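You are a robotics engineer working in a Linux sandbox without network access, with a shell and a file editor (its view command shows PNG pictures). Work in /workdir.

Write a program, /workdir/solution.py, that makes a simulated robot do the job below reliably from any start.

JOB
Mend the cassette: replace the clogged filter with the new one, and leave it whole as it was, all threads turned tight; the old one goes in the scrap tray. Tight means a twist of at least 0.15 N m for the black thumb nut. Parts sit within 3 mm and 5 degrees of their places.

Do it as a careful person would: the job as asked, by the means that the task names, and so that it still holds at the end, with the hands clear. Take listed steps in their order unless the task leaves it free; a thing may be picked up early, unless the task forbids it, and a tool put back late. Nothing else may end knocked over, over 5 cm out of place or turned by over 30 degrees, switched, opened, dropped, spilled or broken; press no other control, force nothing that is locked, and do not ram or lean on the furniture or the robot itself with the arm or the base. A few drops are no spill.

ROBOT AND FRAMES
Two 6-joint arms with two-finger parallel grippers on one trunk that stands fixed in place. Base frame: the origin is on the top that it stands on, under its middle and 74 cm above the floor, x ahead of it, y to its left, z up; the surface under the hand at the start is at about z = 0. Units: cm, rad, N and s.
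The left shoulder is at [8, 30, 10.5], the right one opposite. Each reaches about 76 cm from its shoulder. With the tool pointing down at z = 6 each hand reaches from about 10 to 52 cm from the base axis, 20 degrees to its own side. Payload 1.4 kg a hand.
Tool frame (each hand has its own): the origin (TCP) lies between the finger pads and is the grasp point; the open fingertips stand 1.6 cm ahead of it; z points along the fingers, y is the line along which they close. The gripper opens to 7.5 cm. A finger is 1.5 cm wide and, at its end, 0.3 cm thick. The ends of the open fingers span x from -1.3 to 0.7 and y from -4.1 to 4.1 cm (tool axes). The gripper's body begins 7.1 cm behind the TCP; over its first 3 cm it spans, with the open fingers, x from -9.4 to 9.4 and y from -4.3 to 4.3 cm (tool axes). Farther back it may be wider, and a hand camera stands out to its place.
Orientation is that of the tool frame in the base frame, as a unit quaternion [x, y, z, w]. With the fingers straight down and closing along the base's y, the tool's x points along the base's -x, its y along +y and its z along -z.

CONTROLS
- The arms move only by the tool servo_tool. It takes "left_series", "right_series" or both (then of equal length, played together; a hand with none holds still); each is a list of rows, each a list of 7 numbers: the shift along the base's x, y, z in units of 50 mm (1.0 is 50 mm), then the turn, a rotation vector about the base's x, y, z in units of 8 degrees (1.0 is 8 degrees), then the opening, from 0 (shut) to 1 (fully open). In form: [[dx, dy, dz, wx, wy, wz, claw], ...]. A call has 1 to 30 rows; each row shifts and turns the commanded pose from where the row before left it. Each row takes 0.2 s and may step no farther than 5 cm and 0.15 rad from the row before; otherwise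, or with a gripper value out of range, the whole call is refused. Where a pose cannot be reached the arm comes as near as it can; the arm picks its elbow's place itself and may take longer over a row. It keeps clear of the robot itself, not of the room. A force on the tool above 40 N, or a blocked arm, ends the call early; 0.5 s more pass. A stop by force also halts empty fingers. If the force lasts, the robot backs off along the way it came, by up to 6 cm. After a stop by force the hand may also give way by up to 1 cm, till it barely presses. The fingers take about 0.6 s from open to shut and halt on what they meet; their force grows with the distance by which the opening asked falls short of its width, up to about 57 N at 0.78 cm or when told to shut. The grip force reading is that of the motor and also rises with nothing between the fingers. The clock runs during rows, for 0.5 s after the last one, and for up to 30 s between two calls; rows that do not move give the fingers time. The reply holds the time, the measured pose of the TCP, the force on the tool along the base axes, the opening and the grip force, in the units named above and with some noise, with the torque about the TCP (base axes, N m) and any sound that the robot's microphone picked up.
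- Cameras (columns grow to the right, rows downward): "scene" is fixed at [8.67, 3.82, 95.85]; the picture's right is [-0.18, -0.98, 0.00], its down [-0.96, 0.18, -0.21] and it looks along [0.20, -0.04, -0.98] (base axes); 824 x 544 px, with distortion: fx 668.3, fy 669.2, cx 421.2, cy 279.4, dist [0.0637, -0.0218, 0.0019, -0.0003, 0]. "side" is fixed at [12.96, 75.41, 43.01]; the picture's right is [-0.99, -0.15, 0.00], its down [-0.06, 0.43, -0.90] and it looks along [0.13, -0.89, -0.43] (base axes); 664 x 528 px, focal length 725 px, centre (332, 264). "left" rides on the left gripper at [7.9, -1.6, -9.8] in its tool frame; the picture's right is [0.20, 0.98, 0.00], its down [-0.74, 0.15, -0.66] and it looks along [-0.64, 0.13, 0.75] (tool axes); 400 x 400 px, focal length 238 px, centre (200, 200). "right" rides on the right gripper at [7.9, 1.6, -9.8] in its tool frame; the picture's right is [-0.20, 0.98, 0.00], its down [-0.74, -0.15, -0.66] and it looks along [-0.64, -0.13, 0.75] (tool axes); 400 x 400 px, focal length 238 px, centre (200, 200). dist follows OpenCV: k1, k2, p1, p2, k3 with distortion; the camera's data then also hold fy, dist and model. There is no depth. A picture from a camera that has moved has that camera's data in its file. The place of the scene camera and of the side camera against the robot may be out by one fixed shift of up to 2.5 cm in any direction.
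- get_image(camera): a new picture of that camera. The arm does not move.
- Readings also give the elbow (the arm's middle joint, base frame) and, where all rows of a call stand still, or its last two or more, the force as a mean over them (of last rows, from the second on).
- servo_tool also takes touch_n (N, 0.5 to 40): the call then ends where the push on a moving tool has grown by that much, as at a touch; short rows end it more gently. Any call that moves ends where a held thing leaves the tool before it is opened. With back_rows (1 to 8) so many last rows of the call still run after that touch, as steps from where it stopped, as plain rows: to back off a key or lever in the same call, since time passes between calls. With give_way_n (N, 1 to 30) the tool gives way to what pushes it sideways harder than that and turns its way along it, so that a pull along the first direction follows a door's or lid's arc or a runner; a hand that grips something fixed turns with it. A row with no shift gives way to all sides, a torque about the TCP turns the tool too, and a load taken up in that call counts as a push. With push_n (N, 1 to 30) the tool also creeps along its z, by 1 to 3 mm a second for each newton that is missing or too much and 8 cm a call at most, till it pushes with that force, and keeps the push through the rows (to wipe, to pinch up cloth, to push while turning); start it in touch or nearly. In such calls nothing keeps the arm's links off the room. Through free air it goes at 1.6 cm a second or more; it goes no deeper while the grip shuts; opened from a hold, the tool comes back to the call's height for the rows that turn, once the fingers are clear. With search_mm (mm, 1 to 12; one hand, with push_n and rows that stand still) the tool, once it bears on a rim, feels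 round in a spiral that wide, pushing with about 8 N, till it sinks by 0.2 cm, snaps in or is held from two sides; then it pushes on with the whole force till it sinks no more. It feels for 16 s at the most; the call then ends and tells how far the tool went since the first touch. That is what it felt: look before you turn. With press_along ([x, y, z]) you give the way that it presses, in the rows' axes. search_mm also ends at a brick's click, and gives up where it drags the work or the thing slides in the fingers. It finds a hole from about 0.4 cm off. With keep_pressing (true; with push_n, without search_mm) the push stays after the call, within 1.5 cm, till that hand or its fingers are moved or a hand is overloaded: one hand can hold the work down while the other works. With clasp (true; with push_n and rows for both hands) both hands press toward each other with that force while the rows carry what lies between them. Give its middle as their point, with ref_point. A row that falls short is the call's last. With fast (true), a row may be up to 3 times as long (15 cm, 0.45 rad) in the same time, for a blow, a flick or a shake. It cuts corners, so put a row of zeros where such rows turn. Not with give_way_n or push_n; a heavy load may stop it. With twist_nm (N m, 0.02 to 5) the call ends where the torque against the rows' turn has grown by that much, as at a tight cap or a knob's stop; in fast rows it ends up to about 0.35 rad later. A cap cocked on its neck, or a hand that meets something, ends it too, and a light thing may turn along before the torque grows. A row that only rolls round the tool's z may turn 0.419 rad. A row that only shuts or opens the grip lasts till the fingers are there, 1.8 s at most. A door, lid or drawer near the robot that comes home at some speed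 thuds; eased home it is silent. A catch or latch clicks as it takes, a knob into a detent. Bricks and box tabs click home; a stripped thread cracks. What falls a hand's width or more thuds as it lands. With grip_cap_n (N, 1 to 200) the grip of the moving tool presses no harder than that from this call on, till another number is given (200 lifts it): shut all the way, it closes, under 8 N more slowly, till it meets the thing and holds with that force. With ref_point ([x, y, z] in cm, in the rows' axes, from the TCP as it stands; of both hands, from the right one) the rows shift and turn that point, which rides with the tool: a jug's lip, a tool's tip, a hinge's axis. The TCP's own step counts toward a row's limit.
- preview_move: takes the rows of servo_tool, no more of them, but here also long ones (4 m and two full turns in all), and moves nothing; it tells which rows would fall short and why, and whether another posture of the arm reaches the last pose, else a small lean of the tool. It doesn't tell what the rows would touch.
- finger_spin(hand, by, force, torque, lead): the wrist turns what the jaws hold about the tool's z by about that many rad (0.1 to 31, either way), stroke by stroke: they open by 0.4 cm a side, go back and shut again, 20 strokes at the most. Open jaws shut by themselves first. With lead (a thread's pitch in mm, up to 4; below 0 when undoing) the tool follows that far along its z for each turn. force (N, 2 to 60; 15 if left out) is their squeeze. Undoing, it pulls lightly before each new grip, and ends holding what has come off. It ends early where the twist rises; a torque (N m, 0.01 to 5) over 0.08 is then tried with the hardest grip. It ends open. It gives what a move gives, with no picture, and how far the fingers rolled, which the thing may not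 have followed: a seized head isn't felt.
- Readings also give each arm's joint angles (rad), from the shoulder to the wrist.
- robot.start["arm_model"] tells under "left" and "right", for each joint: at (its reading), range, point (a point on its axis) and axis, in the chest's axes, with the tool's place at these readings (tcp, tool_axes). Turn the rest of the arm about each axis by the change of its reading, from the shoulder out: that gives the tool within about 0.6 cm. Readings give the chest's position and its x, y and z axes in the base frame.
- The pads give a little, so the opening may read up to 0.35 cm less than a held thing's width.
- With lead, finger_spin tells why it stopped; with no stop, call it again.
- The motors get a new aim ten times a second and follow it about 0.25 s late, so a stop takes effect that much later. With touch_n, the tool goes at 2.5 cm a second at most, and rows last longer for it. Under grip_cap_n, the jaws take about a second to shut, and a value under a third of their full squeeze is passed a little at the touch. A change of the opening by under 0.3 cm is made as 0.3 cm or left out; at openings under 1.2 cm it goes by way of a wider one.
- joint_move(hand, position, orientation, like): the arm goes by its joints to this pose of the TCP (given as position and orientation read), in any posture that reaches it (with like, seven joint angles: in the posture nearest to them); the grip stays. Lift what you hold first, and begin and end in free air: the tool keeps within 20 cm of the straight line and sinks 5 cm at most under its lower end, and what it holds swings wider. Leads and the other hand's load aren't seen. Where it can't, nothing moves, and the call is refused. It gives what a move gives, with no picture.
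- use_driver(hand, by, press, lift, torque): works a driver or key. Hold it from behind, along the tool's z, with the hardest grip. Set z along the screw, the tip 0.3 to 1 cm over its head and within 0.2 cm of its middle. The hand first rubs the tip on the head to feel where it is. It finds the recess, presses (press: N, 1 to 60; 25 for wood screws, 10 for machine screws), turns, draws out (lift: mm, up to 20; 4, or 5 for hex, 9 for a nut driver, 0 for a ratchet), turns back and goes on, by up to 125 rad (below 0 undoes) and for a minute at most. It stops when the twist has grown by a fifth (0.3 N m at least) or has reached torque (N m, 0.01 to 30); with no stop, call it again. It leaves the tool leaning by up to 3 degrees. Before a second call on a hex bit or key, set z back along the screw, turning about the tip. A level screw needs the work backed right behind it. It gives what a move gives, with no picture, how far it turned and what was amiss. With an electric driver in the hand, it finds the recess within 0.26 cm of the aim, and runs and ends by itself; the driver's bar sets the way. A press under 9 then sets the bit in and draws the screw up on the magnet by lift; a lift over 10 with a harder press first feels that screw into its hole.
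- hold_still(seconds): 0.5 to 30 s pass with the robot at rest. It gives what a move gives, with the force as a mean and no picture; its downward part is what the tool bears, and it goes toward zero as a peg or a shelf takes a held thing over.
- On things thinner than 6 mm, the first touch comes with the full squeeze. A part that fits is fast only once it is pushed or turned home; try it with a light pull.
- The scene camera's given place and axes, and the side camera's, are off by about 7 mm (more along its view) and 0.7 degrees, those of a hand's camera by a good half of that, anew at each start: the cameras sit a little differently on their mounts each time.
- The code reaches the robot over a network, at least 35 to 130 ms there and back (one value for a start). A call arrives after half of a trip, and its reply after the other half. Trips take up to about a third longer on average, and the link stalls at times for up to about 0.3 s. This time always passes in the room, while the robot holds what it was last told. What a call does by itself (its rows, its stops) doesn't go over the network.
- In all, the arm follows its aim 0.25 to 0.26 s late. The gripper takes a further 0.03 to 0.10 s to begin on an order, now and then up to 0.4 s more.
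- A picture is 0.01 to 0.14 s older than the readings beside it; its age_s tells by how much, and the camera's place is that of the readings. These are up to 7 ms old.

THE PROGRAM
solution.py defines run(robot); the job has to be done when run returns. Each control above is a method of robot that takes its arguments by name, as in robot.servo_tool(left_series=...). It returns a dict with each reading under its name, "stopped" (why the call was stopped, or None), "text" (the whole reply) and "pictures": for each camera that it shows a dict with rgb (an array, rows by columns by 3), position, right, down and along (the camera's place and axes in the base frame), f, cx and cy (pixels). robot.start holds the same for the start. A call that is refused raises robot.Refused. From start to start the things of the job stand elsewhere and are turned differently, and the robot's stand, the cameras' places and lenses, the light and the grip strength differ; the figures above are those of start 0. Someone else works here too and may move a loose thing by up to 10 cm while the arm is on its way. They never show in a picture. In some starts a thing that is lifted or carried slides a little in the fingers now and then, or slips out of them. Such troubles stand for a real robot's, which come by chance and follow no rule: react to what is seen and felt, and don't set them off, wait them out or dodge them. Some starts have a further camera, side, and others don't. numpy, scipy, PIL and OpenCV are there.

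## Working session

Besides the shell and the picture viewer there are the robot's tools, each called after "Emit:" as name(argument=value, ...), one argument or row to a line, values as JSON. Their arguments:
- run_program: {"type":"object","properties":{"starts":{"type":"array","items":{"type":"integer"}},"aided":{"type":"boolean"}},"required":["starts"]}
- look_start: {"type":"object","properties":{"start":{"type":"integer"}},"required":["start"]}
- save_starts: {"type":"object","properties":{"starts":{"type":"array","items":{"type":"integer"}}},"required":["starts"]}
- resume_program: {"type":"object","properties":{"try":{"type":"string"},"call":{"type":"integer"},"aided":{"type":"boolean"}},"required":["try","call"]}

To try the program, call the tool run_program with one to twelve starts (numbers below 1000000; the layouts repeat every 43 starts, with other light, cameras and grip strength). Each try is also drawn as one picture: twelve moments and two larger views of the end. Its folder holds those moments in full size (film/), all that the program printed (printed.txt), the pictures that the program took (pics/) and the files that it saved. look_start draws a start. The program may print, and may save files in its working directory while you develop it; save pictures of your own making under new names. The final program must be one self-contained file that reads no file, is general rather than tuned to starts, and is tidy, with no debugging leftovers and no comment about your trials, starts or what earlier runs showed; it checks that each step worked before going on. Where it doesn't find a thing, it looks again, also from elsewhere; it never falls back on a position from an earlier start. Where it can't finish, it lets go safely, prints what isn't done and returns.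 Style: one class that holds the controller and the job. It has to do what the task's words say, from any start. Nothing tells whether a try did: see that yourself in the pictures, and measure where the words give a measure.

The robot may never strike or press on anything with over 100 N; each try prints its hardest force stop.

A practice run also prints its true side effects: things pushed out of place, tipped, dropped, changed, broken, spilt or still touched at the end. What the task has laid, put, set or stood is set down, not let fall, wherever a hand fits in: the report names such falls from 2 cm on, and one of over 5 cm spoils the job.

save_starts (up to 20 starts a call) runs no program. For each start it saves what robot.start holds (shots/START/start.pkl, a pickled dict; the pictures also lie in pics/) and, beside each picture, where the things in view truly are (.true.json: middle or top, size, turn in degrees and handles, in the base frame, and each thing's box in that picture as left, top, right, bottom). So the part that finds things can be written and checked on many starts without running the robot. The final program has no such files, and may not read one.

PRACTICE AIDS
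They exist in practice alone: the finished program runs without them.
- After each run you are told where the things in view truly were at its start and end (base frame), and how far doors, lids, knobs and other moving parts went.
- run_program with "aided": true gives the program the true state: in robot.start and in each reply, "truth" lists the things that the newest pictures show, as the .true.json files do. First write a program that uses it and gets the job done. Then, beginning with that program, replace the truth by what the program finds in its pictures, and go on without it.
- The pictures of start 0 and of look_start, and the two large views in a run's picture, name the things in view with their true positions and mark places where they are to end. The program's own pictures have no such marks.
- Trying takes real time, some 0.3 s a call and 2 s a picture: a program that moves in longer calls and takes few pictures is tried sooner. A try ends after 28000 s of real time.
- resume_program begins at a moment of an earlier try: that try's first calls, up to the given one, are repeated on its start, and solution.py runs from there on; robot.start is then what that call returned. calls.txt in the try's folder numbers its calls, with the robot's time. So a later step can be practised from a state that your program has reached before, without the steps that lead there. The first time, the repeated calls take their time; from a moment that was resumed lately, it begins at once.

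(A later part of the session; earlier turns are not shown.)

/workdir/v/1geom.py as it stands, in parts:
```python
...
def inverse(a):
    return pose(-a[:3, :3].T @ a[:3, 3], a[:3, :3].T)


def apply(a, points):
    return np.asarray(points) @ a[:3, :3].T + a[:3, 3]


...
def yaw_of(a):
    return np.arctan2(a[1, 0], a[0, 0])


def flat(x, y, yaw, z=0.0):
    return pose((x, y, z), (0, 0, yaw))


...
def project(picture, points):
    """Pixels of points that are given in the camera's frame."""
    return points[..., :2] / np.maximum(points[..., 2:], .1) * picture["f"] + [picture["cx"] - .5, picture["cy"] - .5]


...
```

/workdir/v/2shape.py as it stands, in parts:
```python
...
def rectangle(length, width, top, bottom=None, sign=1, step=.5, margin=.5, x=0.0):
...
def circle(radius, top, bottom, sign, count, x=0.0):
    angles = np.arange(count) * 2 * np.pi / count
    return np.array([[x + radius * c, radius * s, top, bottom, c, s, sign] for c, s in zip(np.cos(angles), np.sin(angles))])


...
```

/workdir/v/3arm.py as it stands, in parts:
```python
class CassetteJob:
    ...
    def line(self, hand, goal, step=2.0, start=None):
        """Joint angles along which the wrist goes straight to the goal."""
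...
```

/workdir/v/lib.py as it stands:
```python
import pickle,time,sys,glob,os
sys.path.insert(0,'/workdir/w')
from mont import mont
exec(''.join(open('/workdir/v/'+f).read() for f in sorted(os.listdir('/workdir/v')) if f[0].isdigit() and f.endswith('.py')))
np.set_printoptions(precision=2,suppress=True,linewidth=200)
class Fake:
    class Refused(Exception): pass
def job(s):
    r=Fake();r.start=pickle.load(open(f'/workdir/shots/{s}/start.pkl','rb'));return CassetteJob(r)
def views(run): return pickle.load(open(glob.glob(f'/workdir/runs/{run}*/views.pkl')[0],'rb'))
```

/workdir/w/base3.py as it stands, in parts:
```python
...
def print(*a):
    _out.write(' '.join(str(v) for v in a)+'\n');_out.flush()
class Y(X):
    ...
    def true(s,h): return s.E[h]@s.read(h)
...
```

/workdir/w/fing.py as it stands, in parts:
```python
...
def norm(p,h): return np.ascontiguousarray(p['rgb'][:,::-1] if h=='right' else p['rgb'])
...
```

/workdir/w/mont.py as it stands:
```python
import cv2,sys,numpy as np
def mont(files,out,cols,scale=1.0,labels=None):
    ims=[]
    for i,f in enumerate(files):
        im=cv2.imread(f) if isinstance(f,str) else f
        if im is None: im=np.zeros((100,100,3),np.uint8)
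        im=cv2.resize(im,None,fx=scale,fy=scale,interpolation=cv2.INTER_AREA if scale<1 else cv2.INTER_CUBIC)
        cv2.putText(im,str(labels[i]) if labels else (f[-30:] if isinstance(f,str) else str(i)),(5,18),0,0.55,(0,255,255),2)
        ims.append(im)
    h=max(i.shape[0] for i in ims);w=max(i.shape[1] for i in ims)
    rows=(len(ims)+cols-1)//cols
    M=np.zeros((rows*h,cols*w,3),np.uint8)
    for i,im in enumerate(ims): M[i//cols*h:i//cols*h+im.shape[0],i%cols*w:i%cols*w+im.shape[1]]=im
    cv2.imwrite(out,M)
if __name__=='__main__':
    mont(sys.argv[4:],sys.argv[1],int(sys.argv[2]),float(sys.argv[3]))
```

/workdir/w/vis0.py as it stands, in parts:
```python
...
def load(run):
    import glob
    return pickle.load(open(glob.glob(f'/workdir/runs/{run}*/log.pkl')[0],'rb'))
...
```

```bash
cd /workdir/v; cat > t2.py <<'E'
from lib import *
V=views('020')
for i,v in enumerate(V): print(i,v['n'],v['hand'],v.get('tag',''),v['tool'][:3,3],'%.0f'%np.degrees(yaw_of(-v['tool'])))
print(V[-1]['truth'])
E
python3 t2.py; nproc; free -g
```

```text
0 1 right  [25.36 -3.07 11.92] 5
1 5 left  [25.76 -3.49  9.97] -37
2 7 left  [24.99 -3.78  9.57] -139
3 9 left  [24.9  -3.68 10.03] 38
4 13 right  [20.9  -3.81 15.08] 3
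5 15 right  [25.47 -1.76 13.14] 93
6 17 right  [25.19 -3.38 10.06] -36
7 19 right  [25.06 -3.82  9.88] 38
8 21 right  [25.43 -3.49  9.88] 146
9 29 right  [25.28 -3.4   7.37] 93
10 36 right  [25.27 -3.38  5.29] 93
11 41 right  [25.29 -3.32  8.58] 93
12 45 right  [15.5  -8.01  2.35] 92
13 49 right  [15.45 -7.88  8.94] 92
14 51 right grille parked [11.5  -7.87 14.  ] 2
15 53 right grille parked [15.61 -6.19 11.13] 92
16 55 right grille parked [16.11 -8.47  9.1 ] 138
17 57 right screen on [21.03 -3.64 13.98] 3
18 59 right screen on [25.21 -1.74 11.05] 92
19 61 right screen on [24.17 -2.67  8.94] -41
20 66 right  [25.11 -3.6   6.37] 93
21 73 right  [25.16 -3.41  4.21] 93
22 78 right  [25.15 -3.35  8.66] 93
23 85 right  [15.44 -8.07  3.04] 92
24 89 right  [15.53 -8.04  8.64] 92
25 91 right screen parked [11.41 -7.96 14.04] 2
26 93 right screen parked [15.35 -5.98 11.13] 92
27 95 right screen parked [16.37 -8.46  9.08] 138
28 97 right old in [21.09 -3.69 13.82] 3
29 99 right old in [25.23 -1.65 11.06] 92
30 101 right old in [24.29 -2.74  9.09] -42
31 107 right  [25.2  -3.59  5.01] 92
32 112 right  [25.17 -3.54  3.15] 93
33 117 right  [25.14 -3.54  8.63] 93
34 121 right tray held [ 29.52 -22.65  14.05] -2
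35 123 right tray held [ 33.24 -24.78  11.14] -92
36 125 right tray held [ 32.68 -22.11   9.08] -46
37 132 right  [ 33.54 -22.24   2.59] 89
38 136 right  [ 33.15 -22.48   8.49] 88
39 138 right tray full [ 29.54 -22.24  14.03] -1
40 140 right tray full [ 33.29 -24.77  11.38] -92
41 142 right tray full [ 32.54 -21.87   8.98] -46
42 144 right empty [21.16 -3.78 13.99] 3
43 146 right empty [25.09 -1.55 11.17] 93
44 148 right empty [24.61 -2.64  9.09] -41
45 152 left empty [21.21 -3.76 14.41] 3
46 154 left empty [24.25 -2.69  9.06] -41
47 156 left new [29.99 27.81 14.1 ] -61
48 158 left new [33.53 25.24 11.28] 29
49 160 left new [31.77 23.46  9.18] 75
{'cassette frame': {'name': 'cassette frame', 'centre': [25.6, -3.5, 2.8], 'size': [22.8, 6.0, 5.6], 'yaw': -88.0, 'tilt': 0, 'foot_top_z': [0.0, 5.6]}, 'carbon pad': {'name': 'carbon pad', 'centre': [25.6, -3.6, 0.7], 'size': [16.8, 5.0, 0.8], 'yaw': -88.0, 'tilt': 0, 'foot_top_z': [0.3, 1.1]}, 'new filter': {'name': 'new filter', 'centre': [32.1, 24.4, 0.8], 'size': [16.8, 5.0, 1.6], 'yaw': -151.0, 'tilt': 0, 'foot_top_z': [0.0, 1.6]}, 'dust screen': {'name': 'dust screen', 'centre': [16.4, -8.1, 1.2], 'size': [22.8, 5.6, 0.8], 'yaw': -89.0, 'tilt': 0, 'foot_top_z': [0.8, 1.6]}, 'grille': {'name': 'grille', 'centre': [16.7, -8.0, 0.4], 'size': [22.8, 5.6, 0.8], 'yaw': -88.0, 'tilt': 0, 'foot_top_z': [0.0, 0.8]}, 'clogged filter': {'name': 'clogged filter', 'centre': [34.0, -22.6, 2.6], 'size': [16.8, 5.0, 1.6], 'yaw': -92.0, 'tilt': 10, 'foot_top_z': [0.4, 4.8]}, 'black battery': {'name': 'black battery', 'centre': [26.9, 46.4, 1.5], 'size': [1.0, 4.4, 1.0], 'yaw': -90.0, 'tilt': 0, 'foot_top_z': [1.0, 2.0]}, 'battery lid': {'name': 'battery lid', 'centre': [33.7, 44.2, 1.7], 'size': [3.1, 5.4, 0.2], 'yaw': -90.0, 'tilt': 0, 'foot_top_z':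 [1.6, 1.8]}, 'parts board': {'name': 'parts board', 'centre': [27.9, 49.2, 0.8], 'size': [18.4, 20.0, 1.6], 'yaw': -90.0, 'tilt': 0, 'foot_top_z': [0.0, 1.6]}, 'scrap tray': {'name': 'scrap tray', 'centre': [34.9, -18.8, 1.4], 'size': [10.0, 21.5, 2.8], 'yaw': -22.0, 'tilt': 0, 'foot_top_z': [0.0, 2.8]}, 'circuit board': {'name': 'circuit board', 'centre': [30.9, 54.3, 2.1], 'size': [4.6, 10.9, 1.0], 'yaw': -92.0, 'tilt': 0, 'foot_top_z': [1.6, 2.6]}, 'filter cassette leaflet': {'name': 'filter cassette leaflet', 'centre': [60.8, 6.0, 13.3], 'size': [42.0, 19.3, 26.5], 'yaw': -92.0, 'tilt': 0, 'foot_top_z': [0.0, 26.5]}, 'nuts': [{'name': 'black thumb nut', 'centre': [22.1, 15.8, 0.7], 'size': [2.6, 2.6, 1.4], 'yaw': 139.0, 'tilt': 0, 'foot_top_z': [0.0, 1.4]}, {'name': 'black thumb nut', 'centre': [20.1, -24.3, 0.7], 'size': [2.6, 2.6, 1.4], 'yaw': 121.0, 'tilt': 0, 'foot_top_z': [0.0, 1.4]}], 'key mat': {'name': 'key mat', 'centre': [21.1, 54.4, 1.2], 'size': [5.0, 5.6, 0.8], 'yaw': -90.0, 'tilt': 0, 'foot_top_z': [0.8, 1.6]}, 'infrared window': {'name': 'infrared window', 'centre': [20.3, 44.2, 1.4], 'size': [2.9, 0.8, 1.2], 'yaw': -87.0, 'tilt': 0, 'foot_top_z': [0.8, 2.0]}, 'remote control leaflet': {'name': 'remote control leaflet', 'centre': [53.3, 66.0, 13.3], 'size': [42.0, 19.3, 26.5], 'yaw': -90.0, 'tilt': 0, 'foot_top_z': [0.0, 26.5]}}
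2
               total        used        free      shared  buff/cache   available
Mem:               3           0           3           0           0           3
Swap:              0           0           0
```

```bash
cd /workdir/v; cat > t2.py <<'E'
from lib import *
V=views('020')
def M(ids,out,cols=4,sc=1.0): mont([V[i]['picture']['rgb'][:,:,::-1].copy() for i in ids],out,cols,sc,['%d %s'%(i,V[i].get('tag','')) for i in ids])
M([4,9,10,11,12,14,15,16,17,18,19,22,23,25,26,27],'/tmp/a.png')
M([28,29,30,33,34,35,36,39,40,42,43,44,45,47,48,49],'/tmp/b.png')
E
python3 t2.py
```

```text
(no output)
```

View /tmp/a.png

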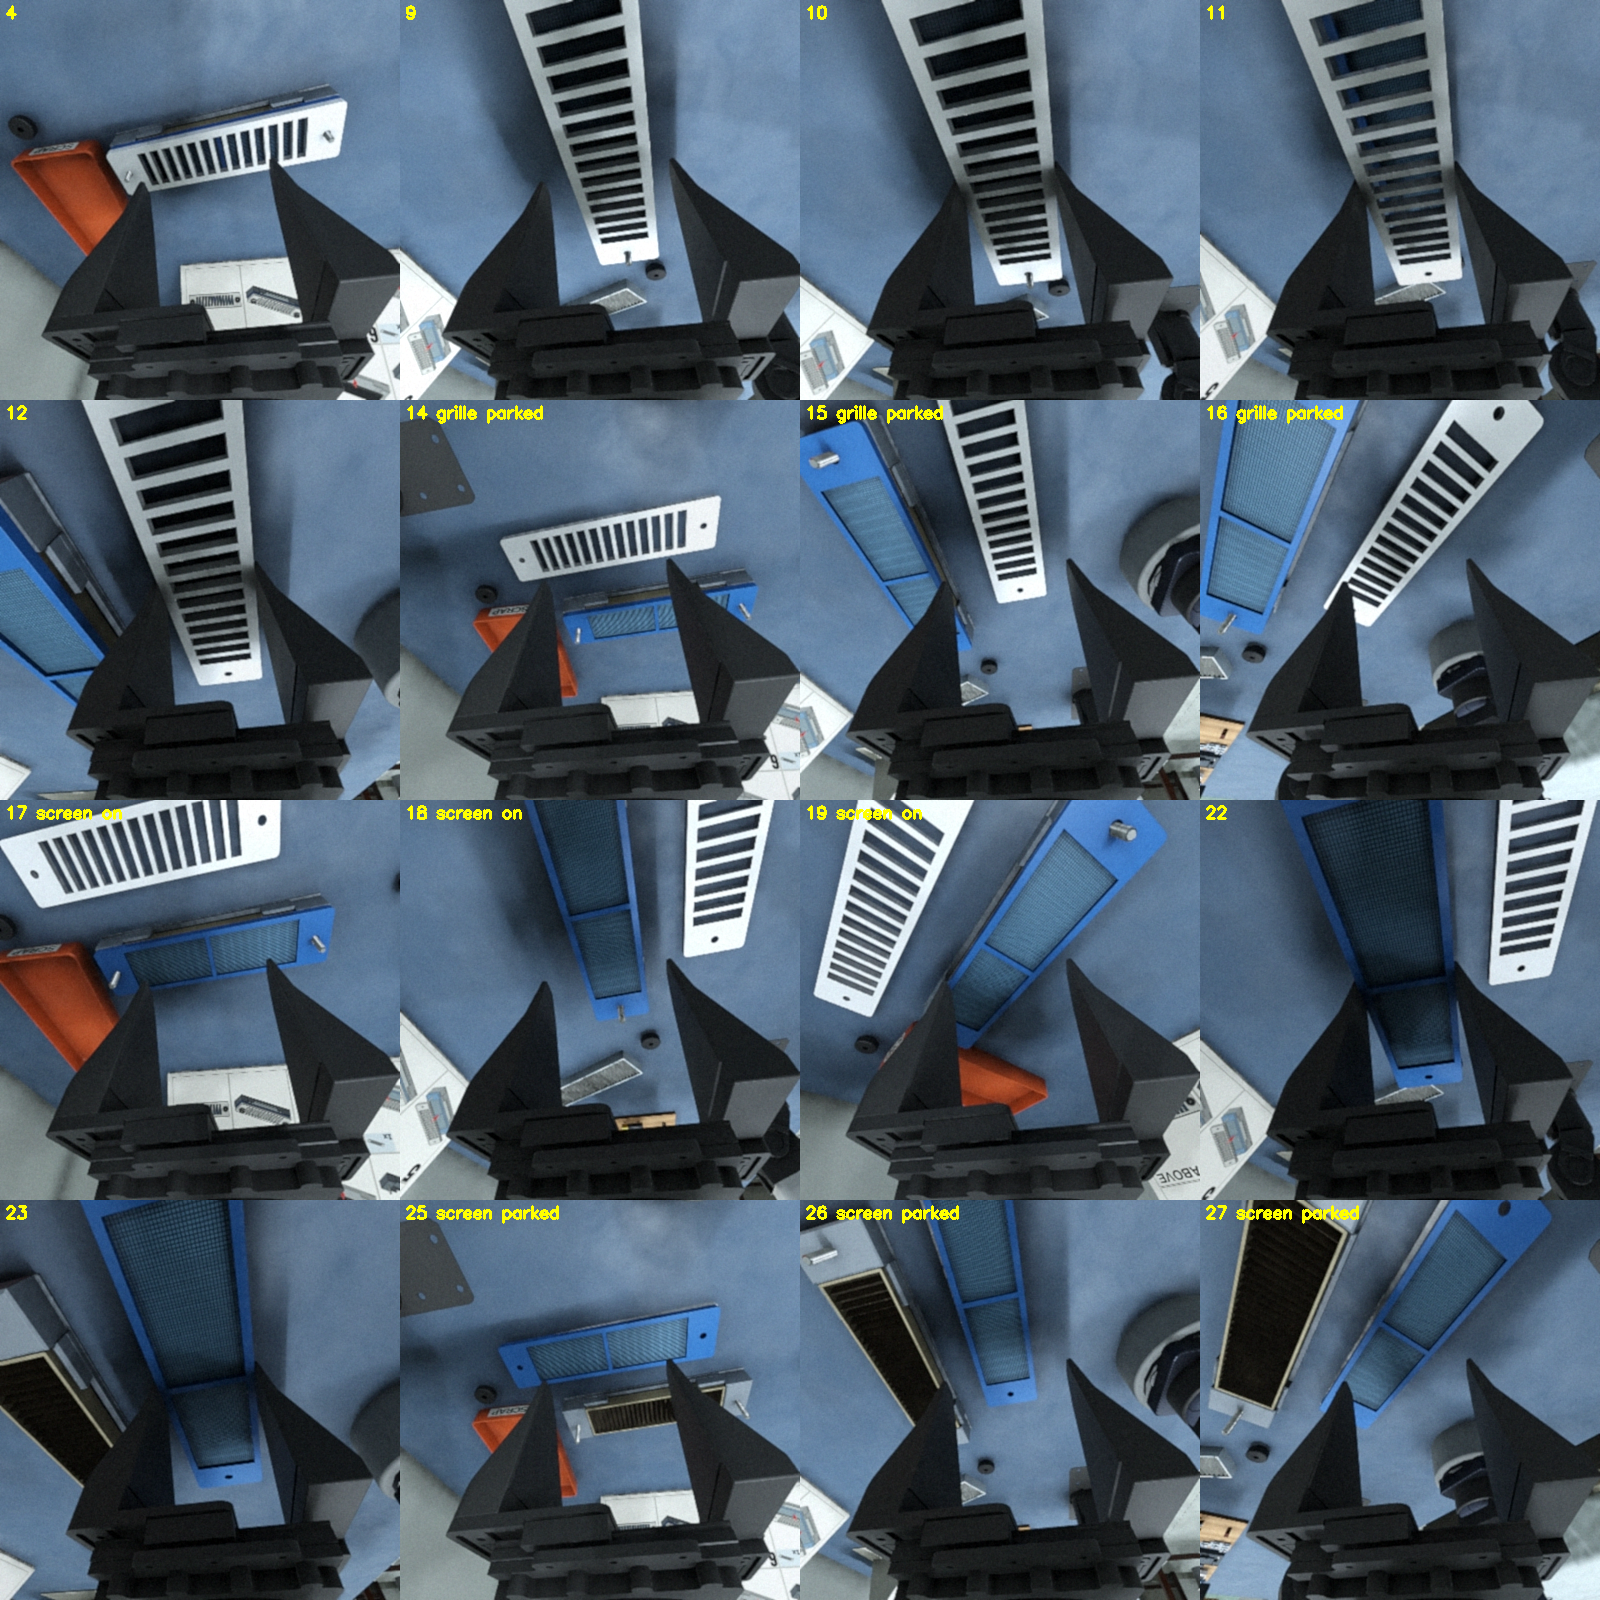

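View /tmp/b.png

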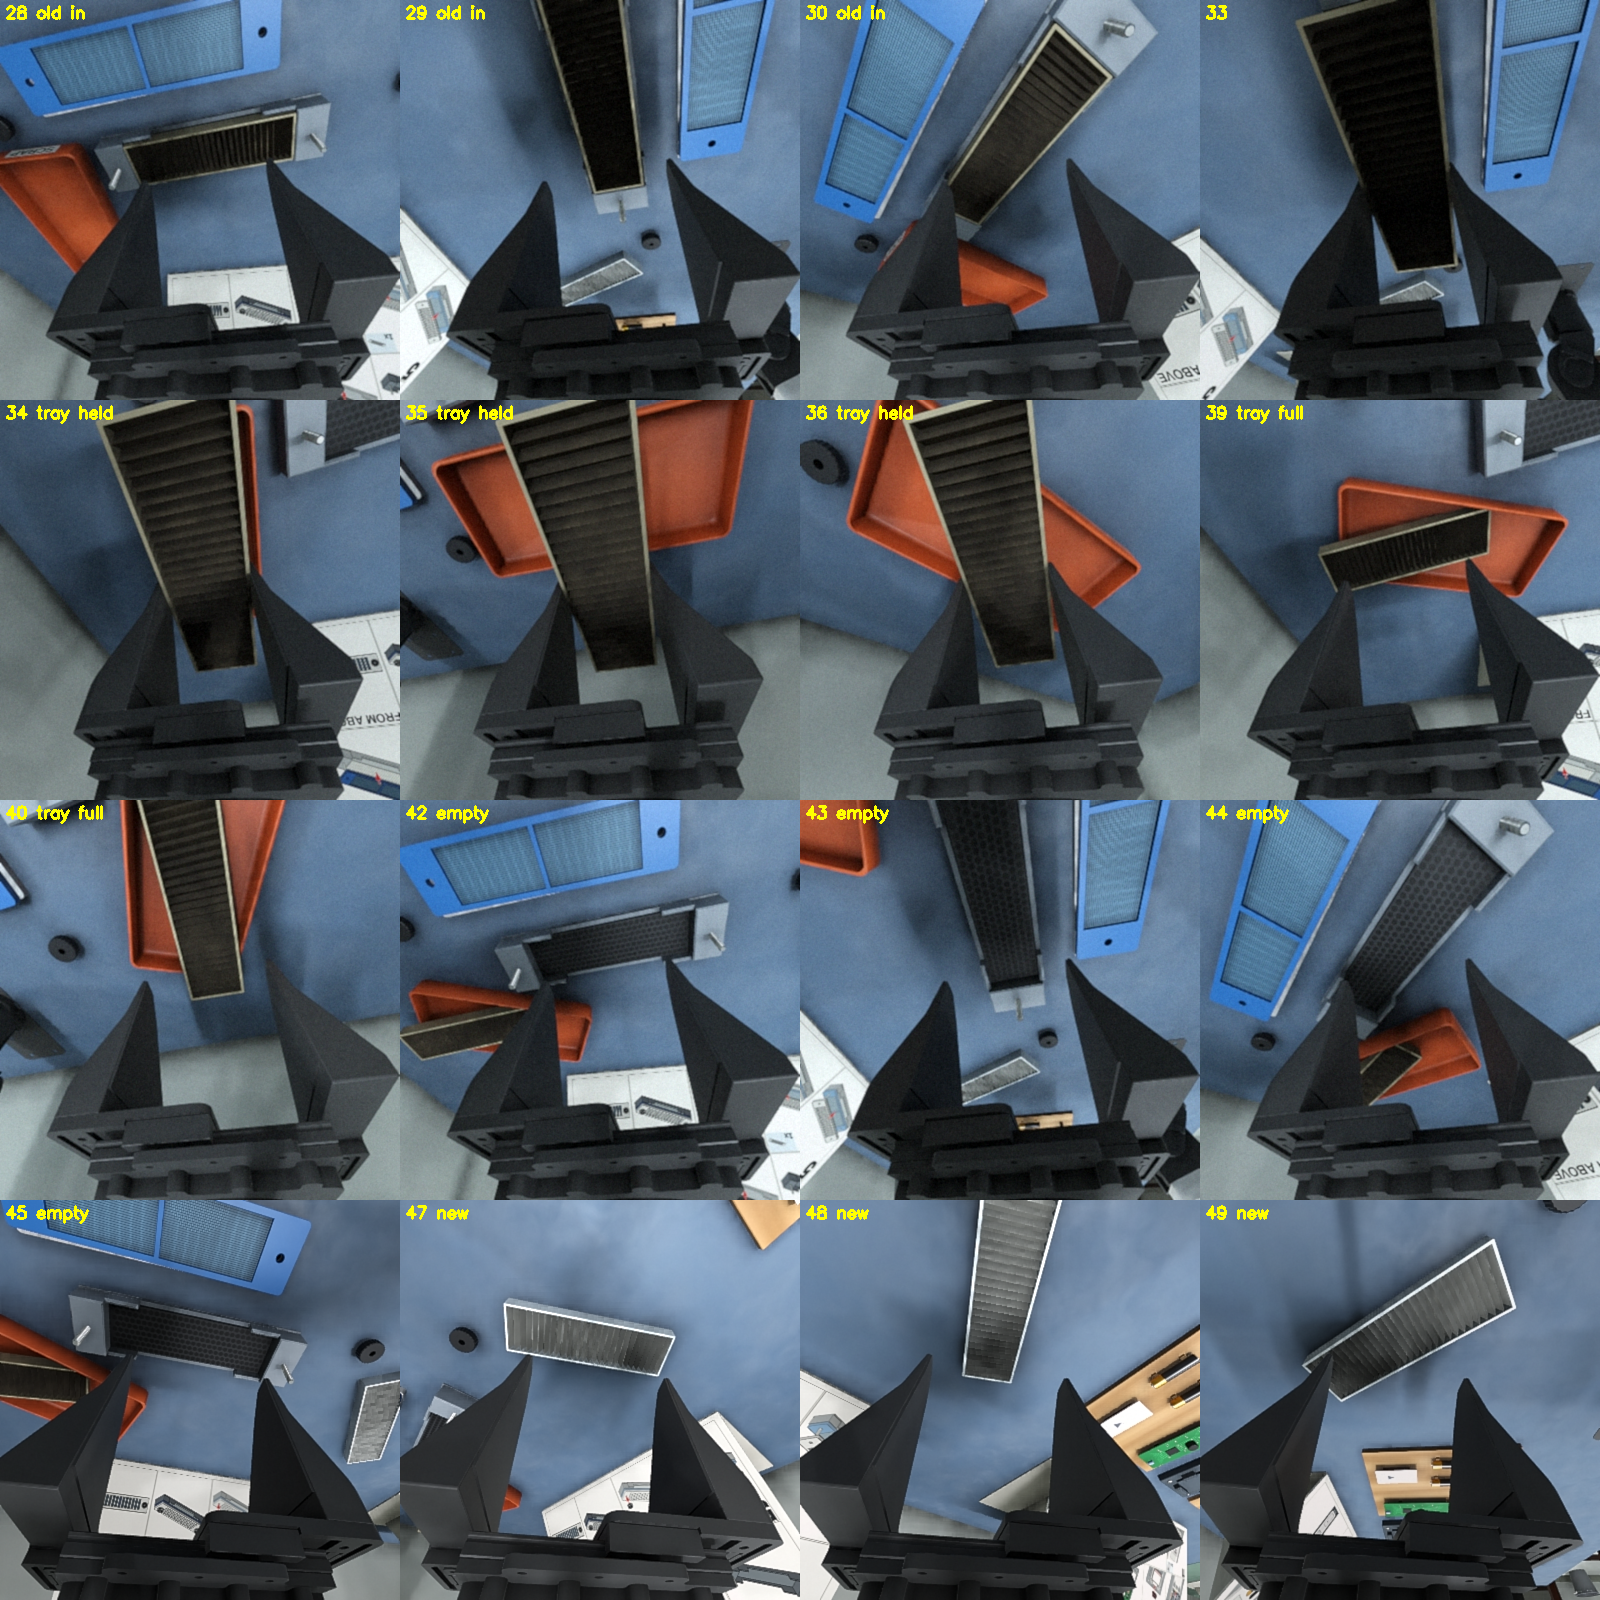

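```bash
cd /workdir/v; python3 - <<'E'
import json,glob
for f in sorted(glob.glob('/workdir/shots/0/*scene*.true.json'))+sorted(glob.glob('/workdir/shots/0/pics/*scene*.true.json')):
    d=json.load(open(f));d=d if isinstance(d,list) else d.get('things',d)
    for t in d:
        if 'tray' in t['name'] or 'filter' in t['name']: print({k:t[k] for k in t if k!='box'})
E
grep -i tray /workdir/runs/011_start0/*.txt | head -5 | cut -c1-300
cat > t3.py <<'E'
from lib import *
V=views('020')
def rect(v,W,z,L=25,Wd=8.5,k=60):
    xs=np.arange(-L/2,L/2,1/k);ys=np.arange(Wd/2,-Wd/2,-1/k)
    P=np.dstack([*np.meshgrid(xs,ys),np.full((len(ys),len(xs)),z)])
    px=project(v['picture'],apply(inverse(v['eye'])@W,P)).astype(np.float32)
    im=cv2.remap(v['picture']['rgb'],px[...,0],px[...,1],cv2.INTER_CUBIC)[:,:,::-1].copy()
    im=(255*(im/255.)**.7).astype(np.uint8)
    for x in range(-12,13): cv2.line(im,(int((x+L/2)*k),0),(int((x+L/2)*k),10+10*(x%5==0)),(0,255,255),1)
    for y in range(-4,5): cv2.line(im,(0,int((Wd/2-y)*k)),(15,int((Wd/2-y)*k)),(0,255,255),1)
    return im
if __name__=='__main__':
    s=V[-1]['state'][-3:];W=flat(*s)
    mont([rect(V[i],W,z) for i,z in [(17,3.5),(19,3.5),(42,2.7),(44,2.7)]],'/tmp/a.png',1)
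E
python3 t3.py
```

```text
{'name': 'new filter', 'centre': [32.1, 24.4, 0.8], 'size': [16.8, 5.0, 1.6], 'yaw': -151.0, 'tilt': 0, 'foot_top_z': [0.0, 1.6]}
{'name': 'clogged filter', 'centre': [27.4, 0.0, 1.9], 'size': [16.8, 5.0, 1.6], 'yaw': -112.0, 'tilt': 0, 'foot_top_z': [1.1, 2.7]}
{'name': 'scrap tray', 'top': [33.5, -22.3, 0.4], 'size': [9.0, 20.4], 'yaw': -94.0}
{'name': 'scrap tray', 'centre': [33.5, -22.3, 1.4], 'size': [10.0, 21.5, 2.8], 'yaw': -94.0, 'tilt': 0, 'foot_top_z': [0.0, 2.8]}
{'name': 'filter cassette leaflet', 'centre': [60.8, 6.0, 13.3], 'size': [42.0, 19.3, 26.5], 'yaw': -92.0, 'tilt': 0, 'foot_top_z': [0.0, 26.5]}
```

View /tmp/a.png

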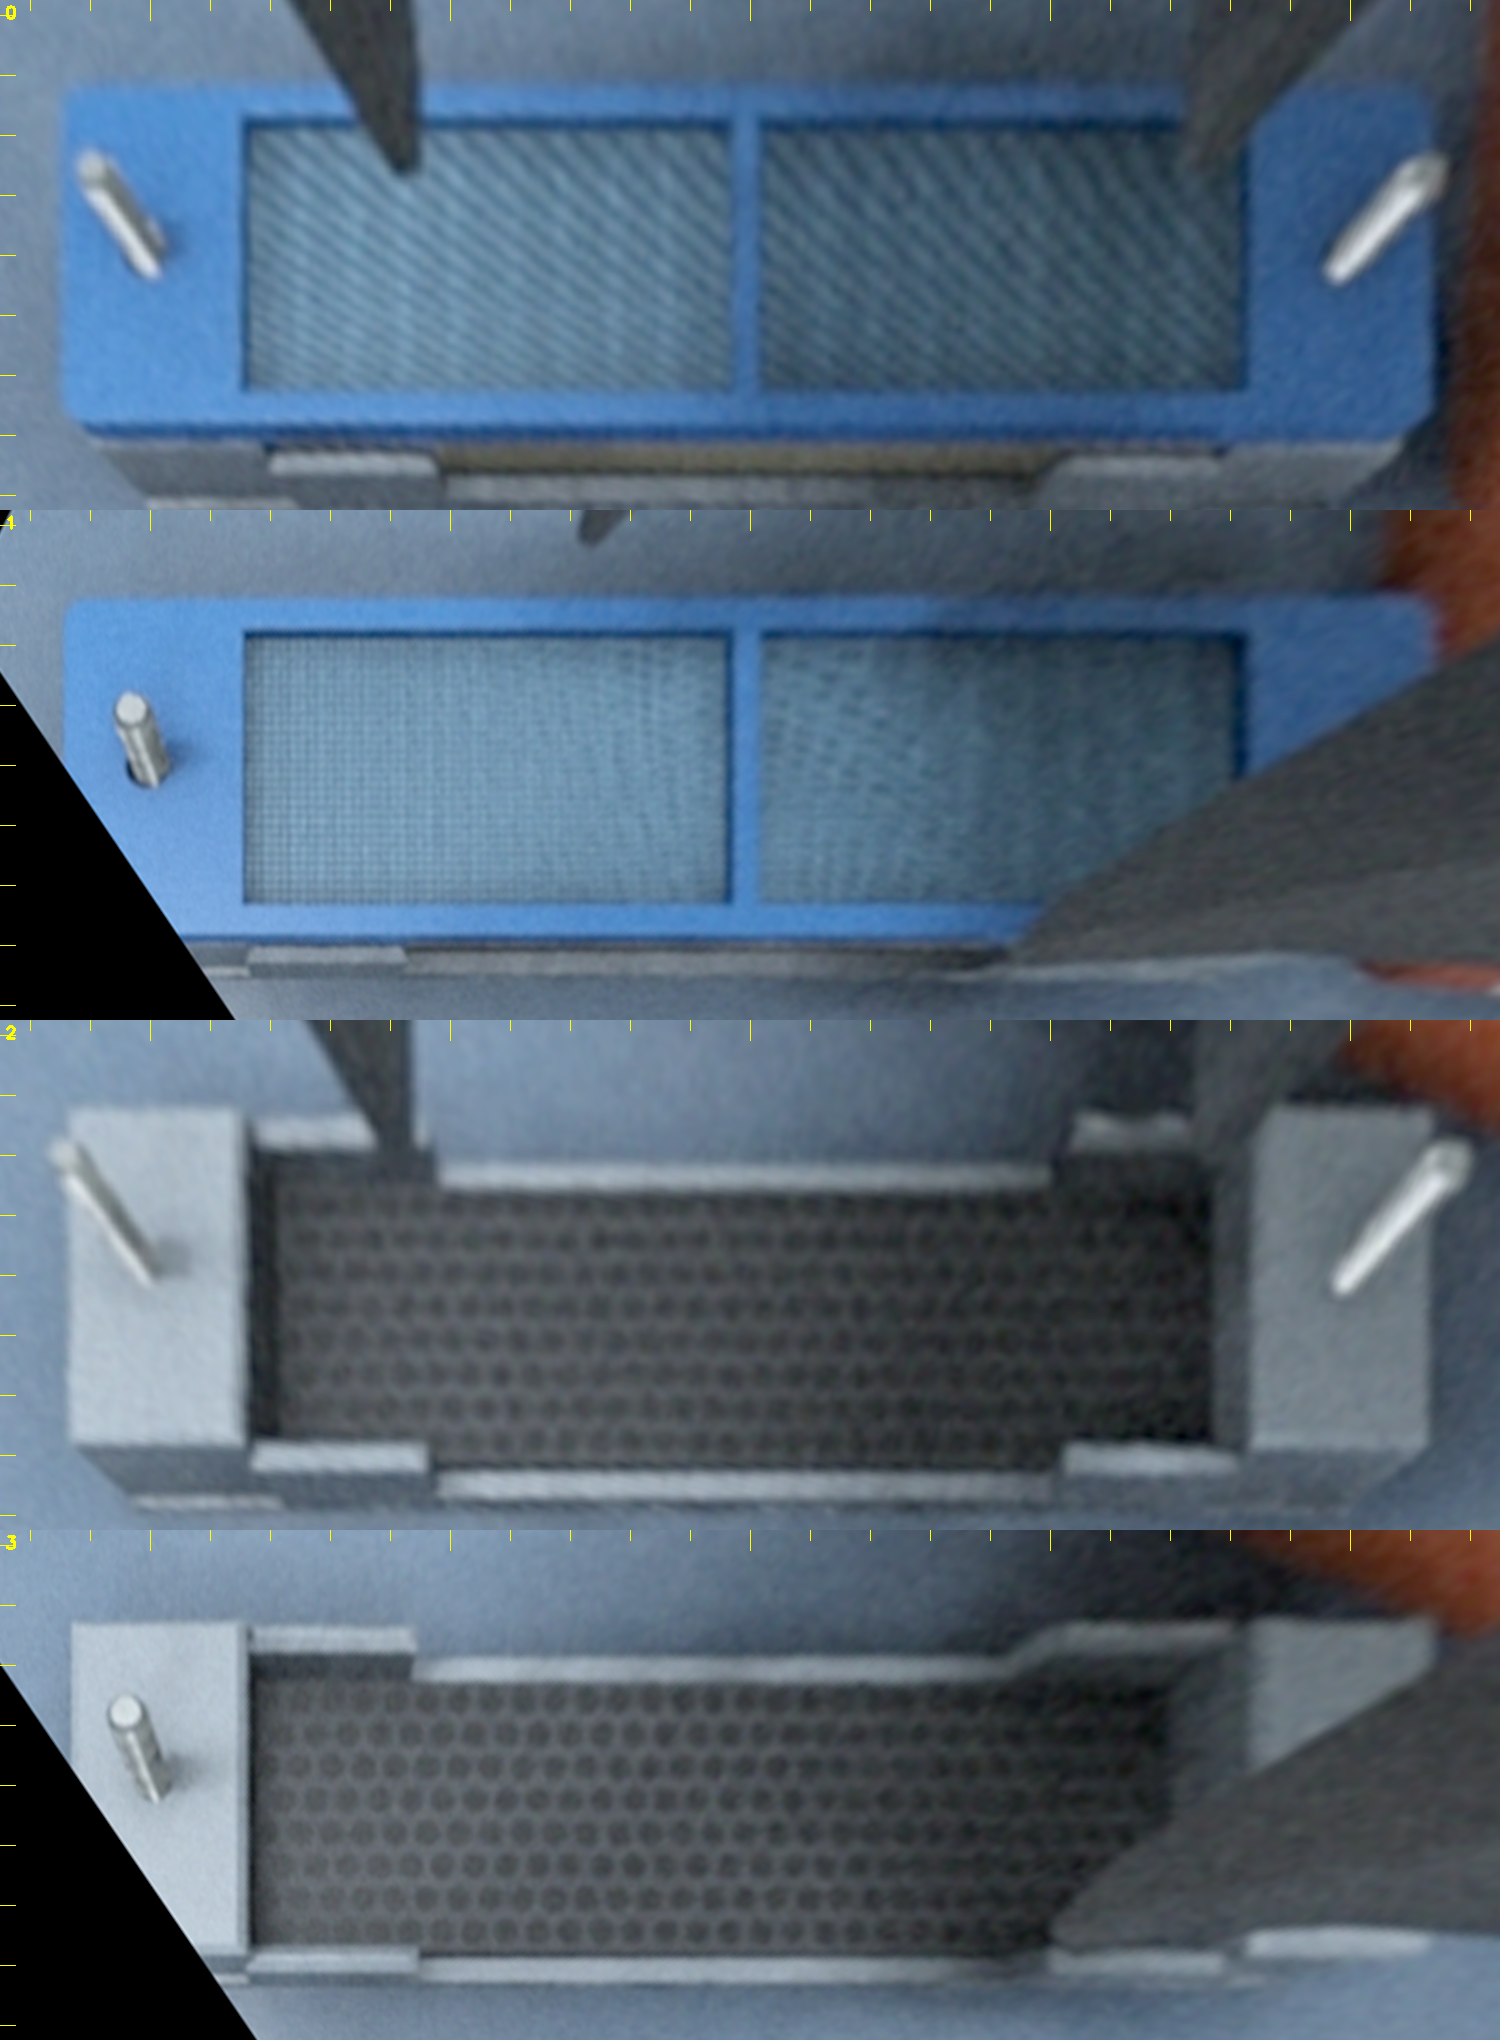

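```bash
cd /workdir/v; cat > lay.py <<'E'
import json,glob,numpy as np,cv2
def truth(s):
    out={};nuts=[]
    for f in sorted(glob.glob(f'/workdir/shots/{s}/*.true.json')+glob.glob(f'/workdir/shots/{s}/pics/*.true.json')):
        d=json.load(open(f));d=d if isinstance(d,list) else d.get('things',d)
        for t in d:
            if 'centre' not in t: continue
            if 'nut' in t['name']:
                if all(np.linalg.norm(np.subtract(t['centre'],n['centre']))>1 for n in nuts): nuts.append(t)
            else: out.setdefault(t['name'],t)
    out['nuts']=nuts
    return out
K=2.6
def px(p): return (int(170-p[1]*K),int(190-p[0]*K))
def box(im,c,L,W,yaw,col,th=-1):
    R=np.array([[np.cos(yaw),-np.sin(yaw)],[np.sin(yaw),np.cos(yaw)]])
    P=np.array([px(np.array(c[:2])+R@(a*L/2,b*W/2)) for a,b in((1,1),(1,-1),(-1,-1),(-1,1))])
    cv2.fillConvexPoly(im,P,col) if th<0 else cv2.polylines(im,[P],True,col,th)
def draw(s):
    im=np.full((210,340,3),60,np.uint8);T=truth(s)
    for y in(30,-30): cv2.circle(im,px((6,y)),int(5*K),(0,0,0),-1);cv2.circle(im,px((6,y)),int(41*K),(90,90,90),1)
    cv2.circle(im,px((0,0)),int(6.5*K),(0,0,0),-1)
    for n,t in T.items():
        if n=='nuts' or n in('carbon pad','dust screen','grille','clogged filter'): continue
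        sz=t['size'];col={'cassette frame':(255,255,255),'new filter':(0,255,0),'scrap tray':(0,120,255)}.get(n,(160,130,130))
        L,W=(max(sz[:2]),min(sz[:2]))
        box(im,t['centre'],L,W,np.radians(t['yaw']),col)
    cv2.rectangle(im,(0,0),(339,209),(0,0,0));cv2.putText(im,str(s),(4,204),0,.6,(0,255,255),2)
    return im
if __name__=='__main__':
    ims=[draw(s) for s in range(43)]+[np.zeros((210,340,3),np.uint8)]*2
    cv2.imwrite('/tmp/a.png',np.vstack([np.hstack(ims[i:i+5]) for i in range(0,45,5)]))
E
python3 lay.py
```

```text
(no output)
```

View /tmp/a.png

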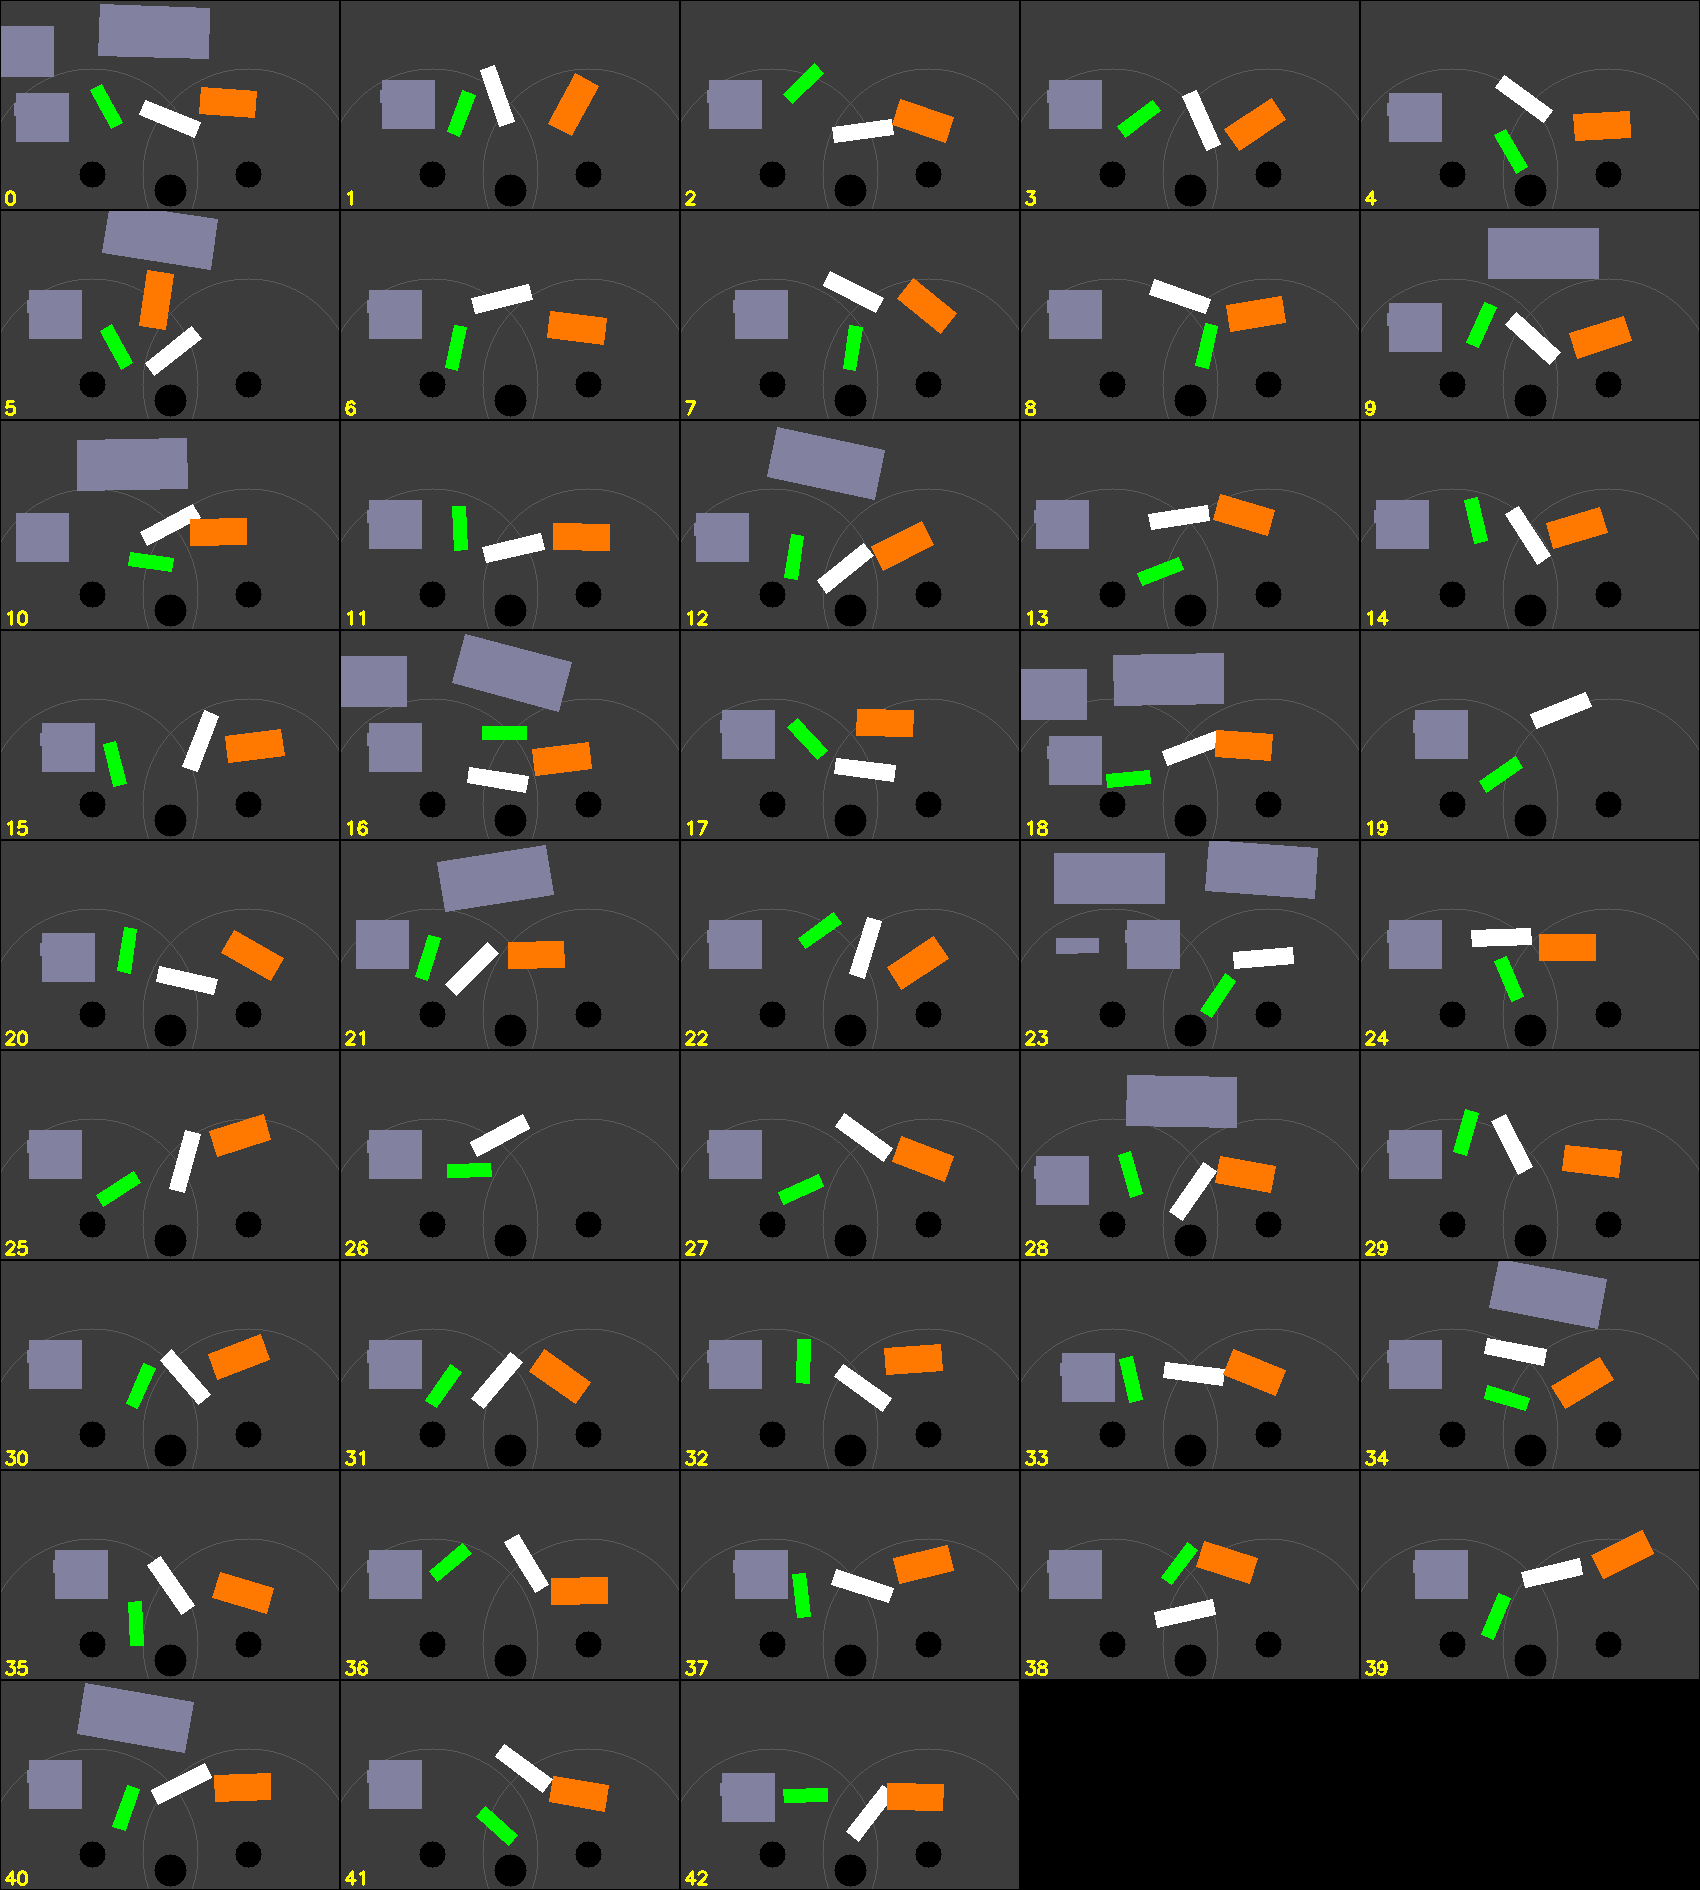

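```bash
cd /workdir/v; sed -i 's/L,W=(max(sz\[:2\]),min(sz\[:2\]))/L,W=sz[:2]/' lay.py; python3 lay.py
```

```text
(no output)
```

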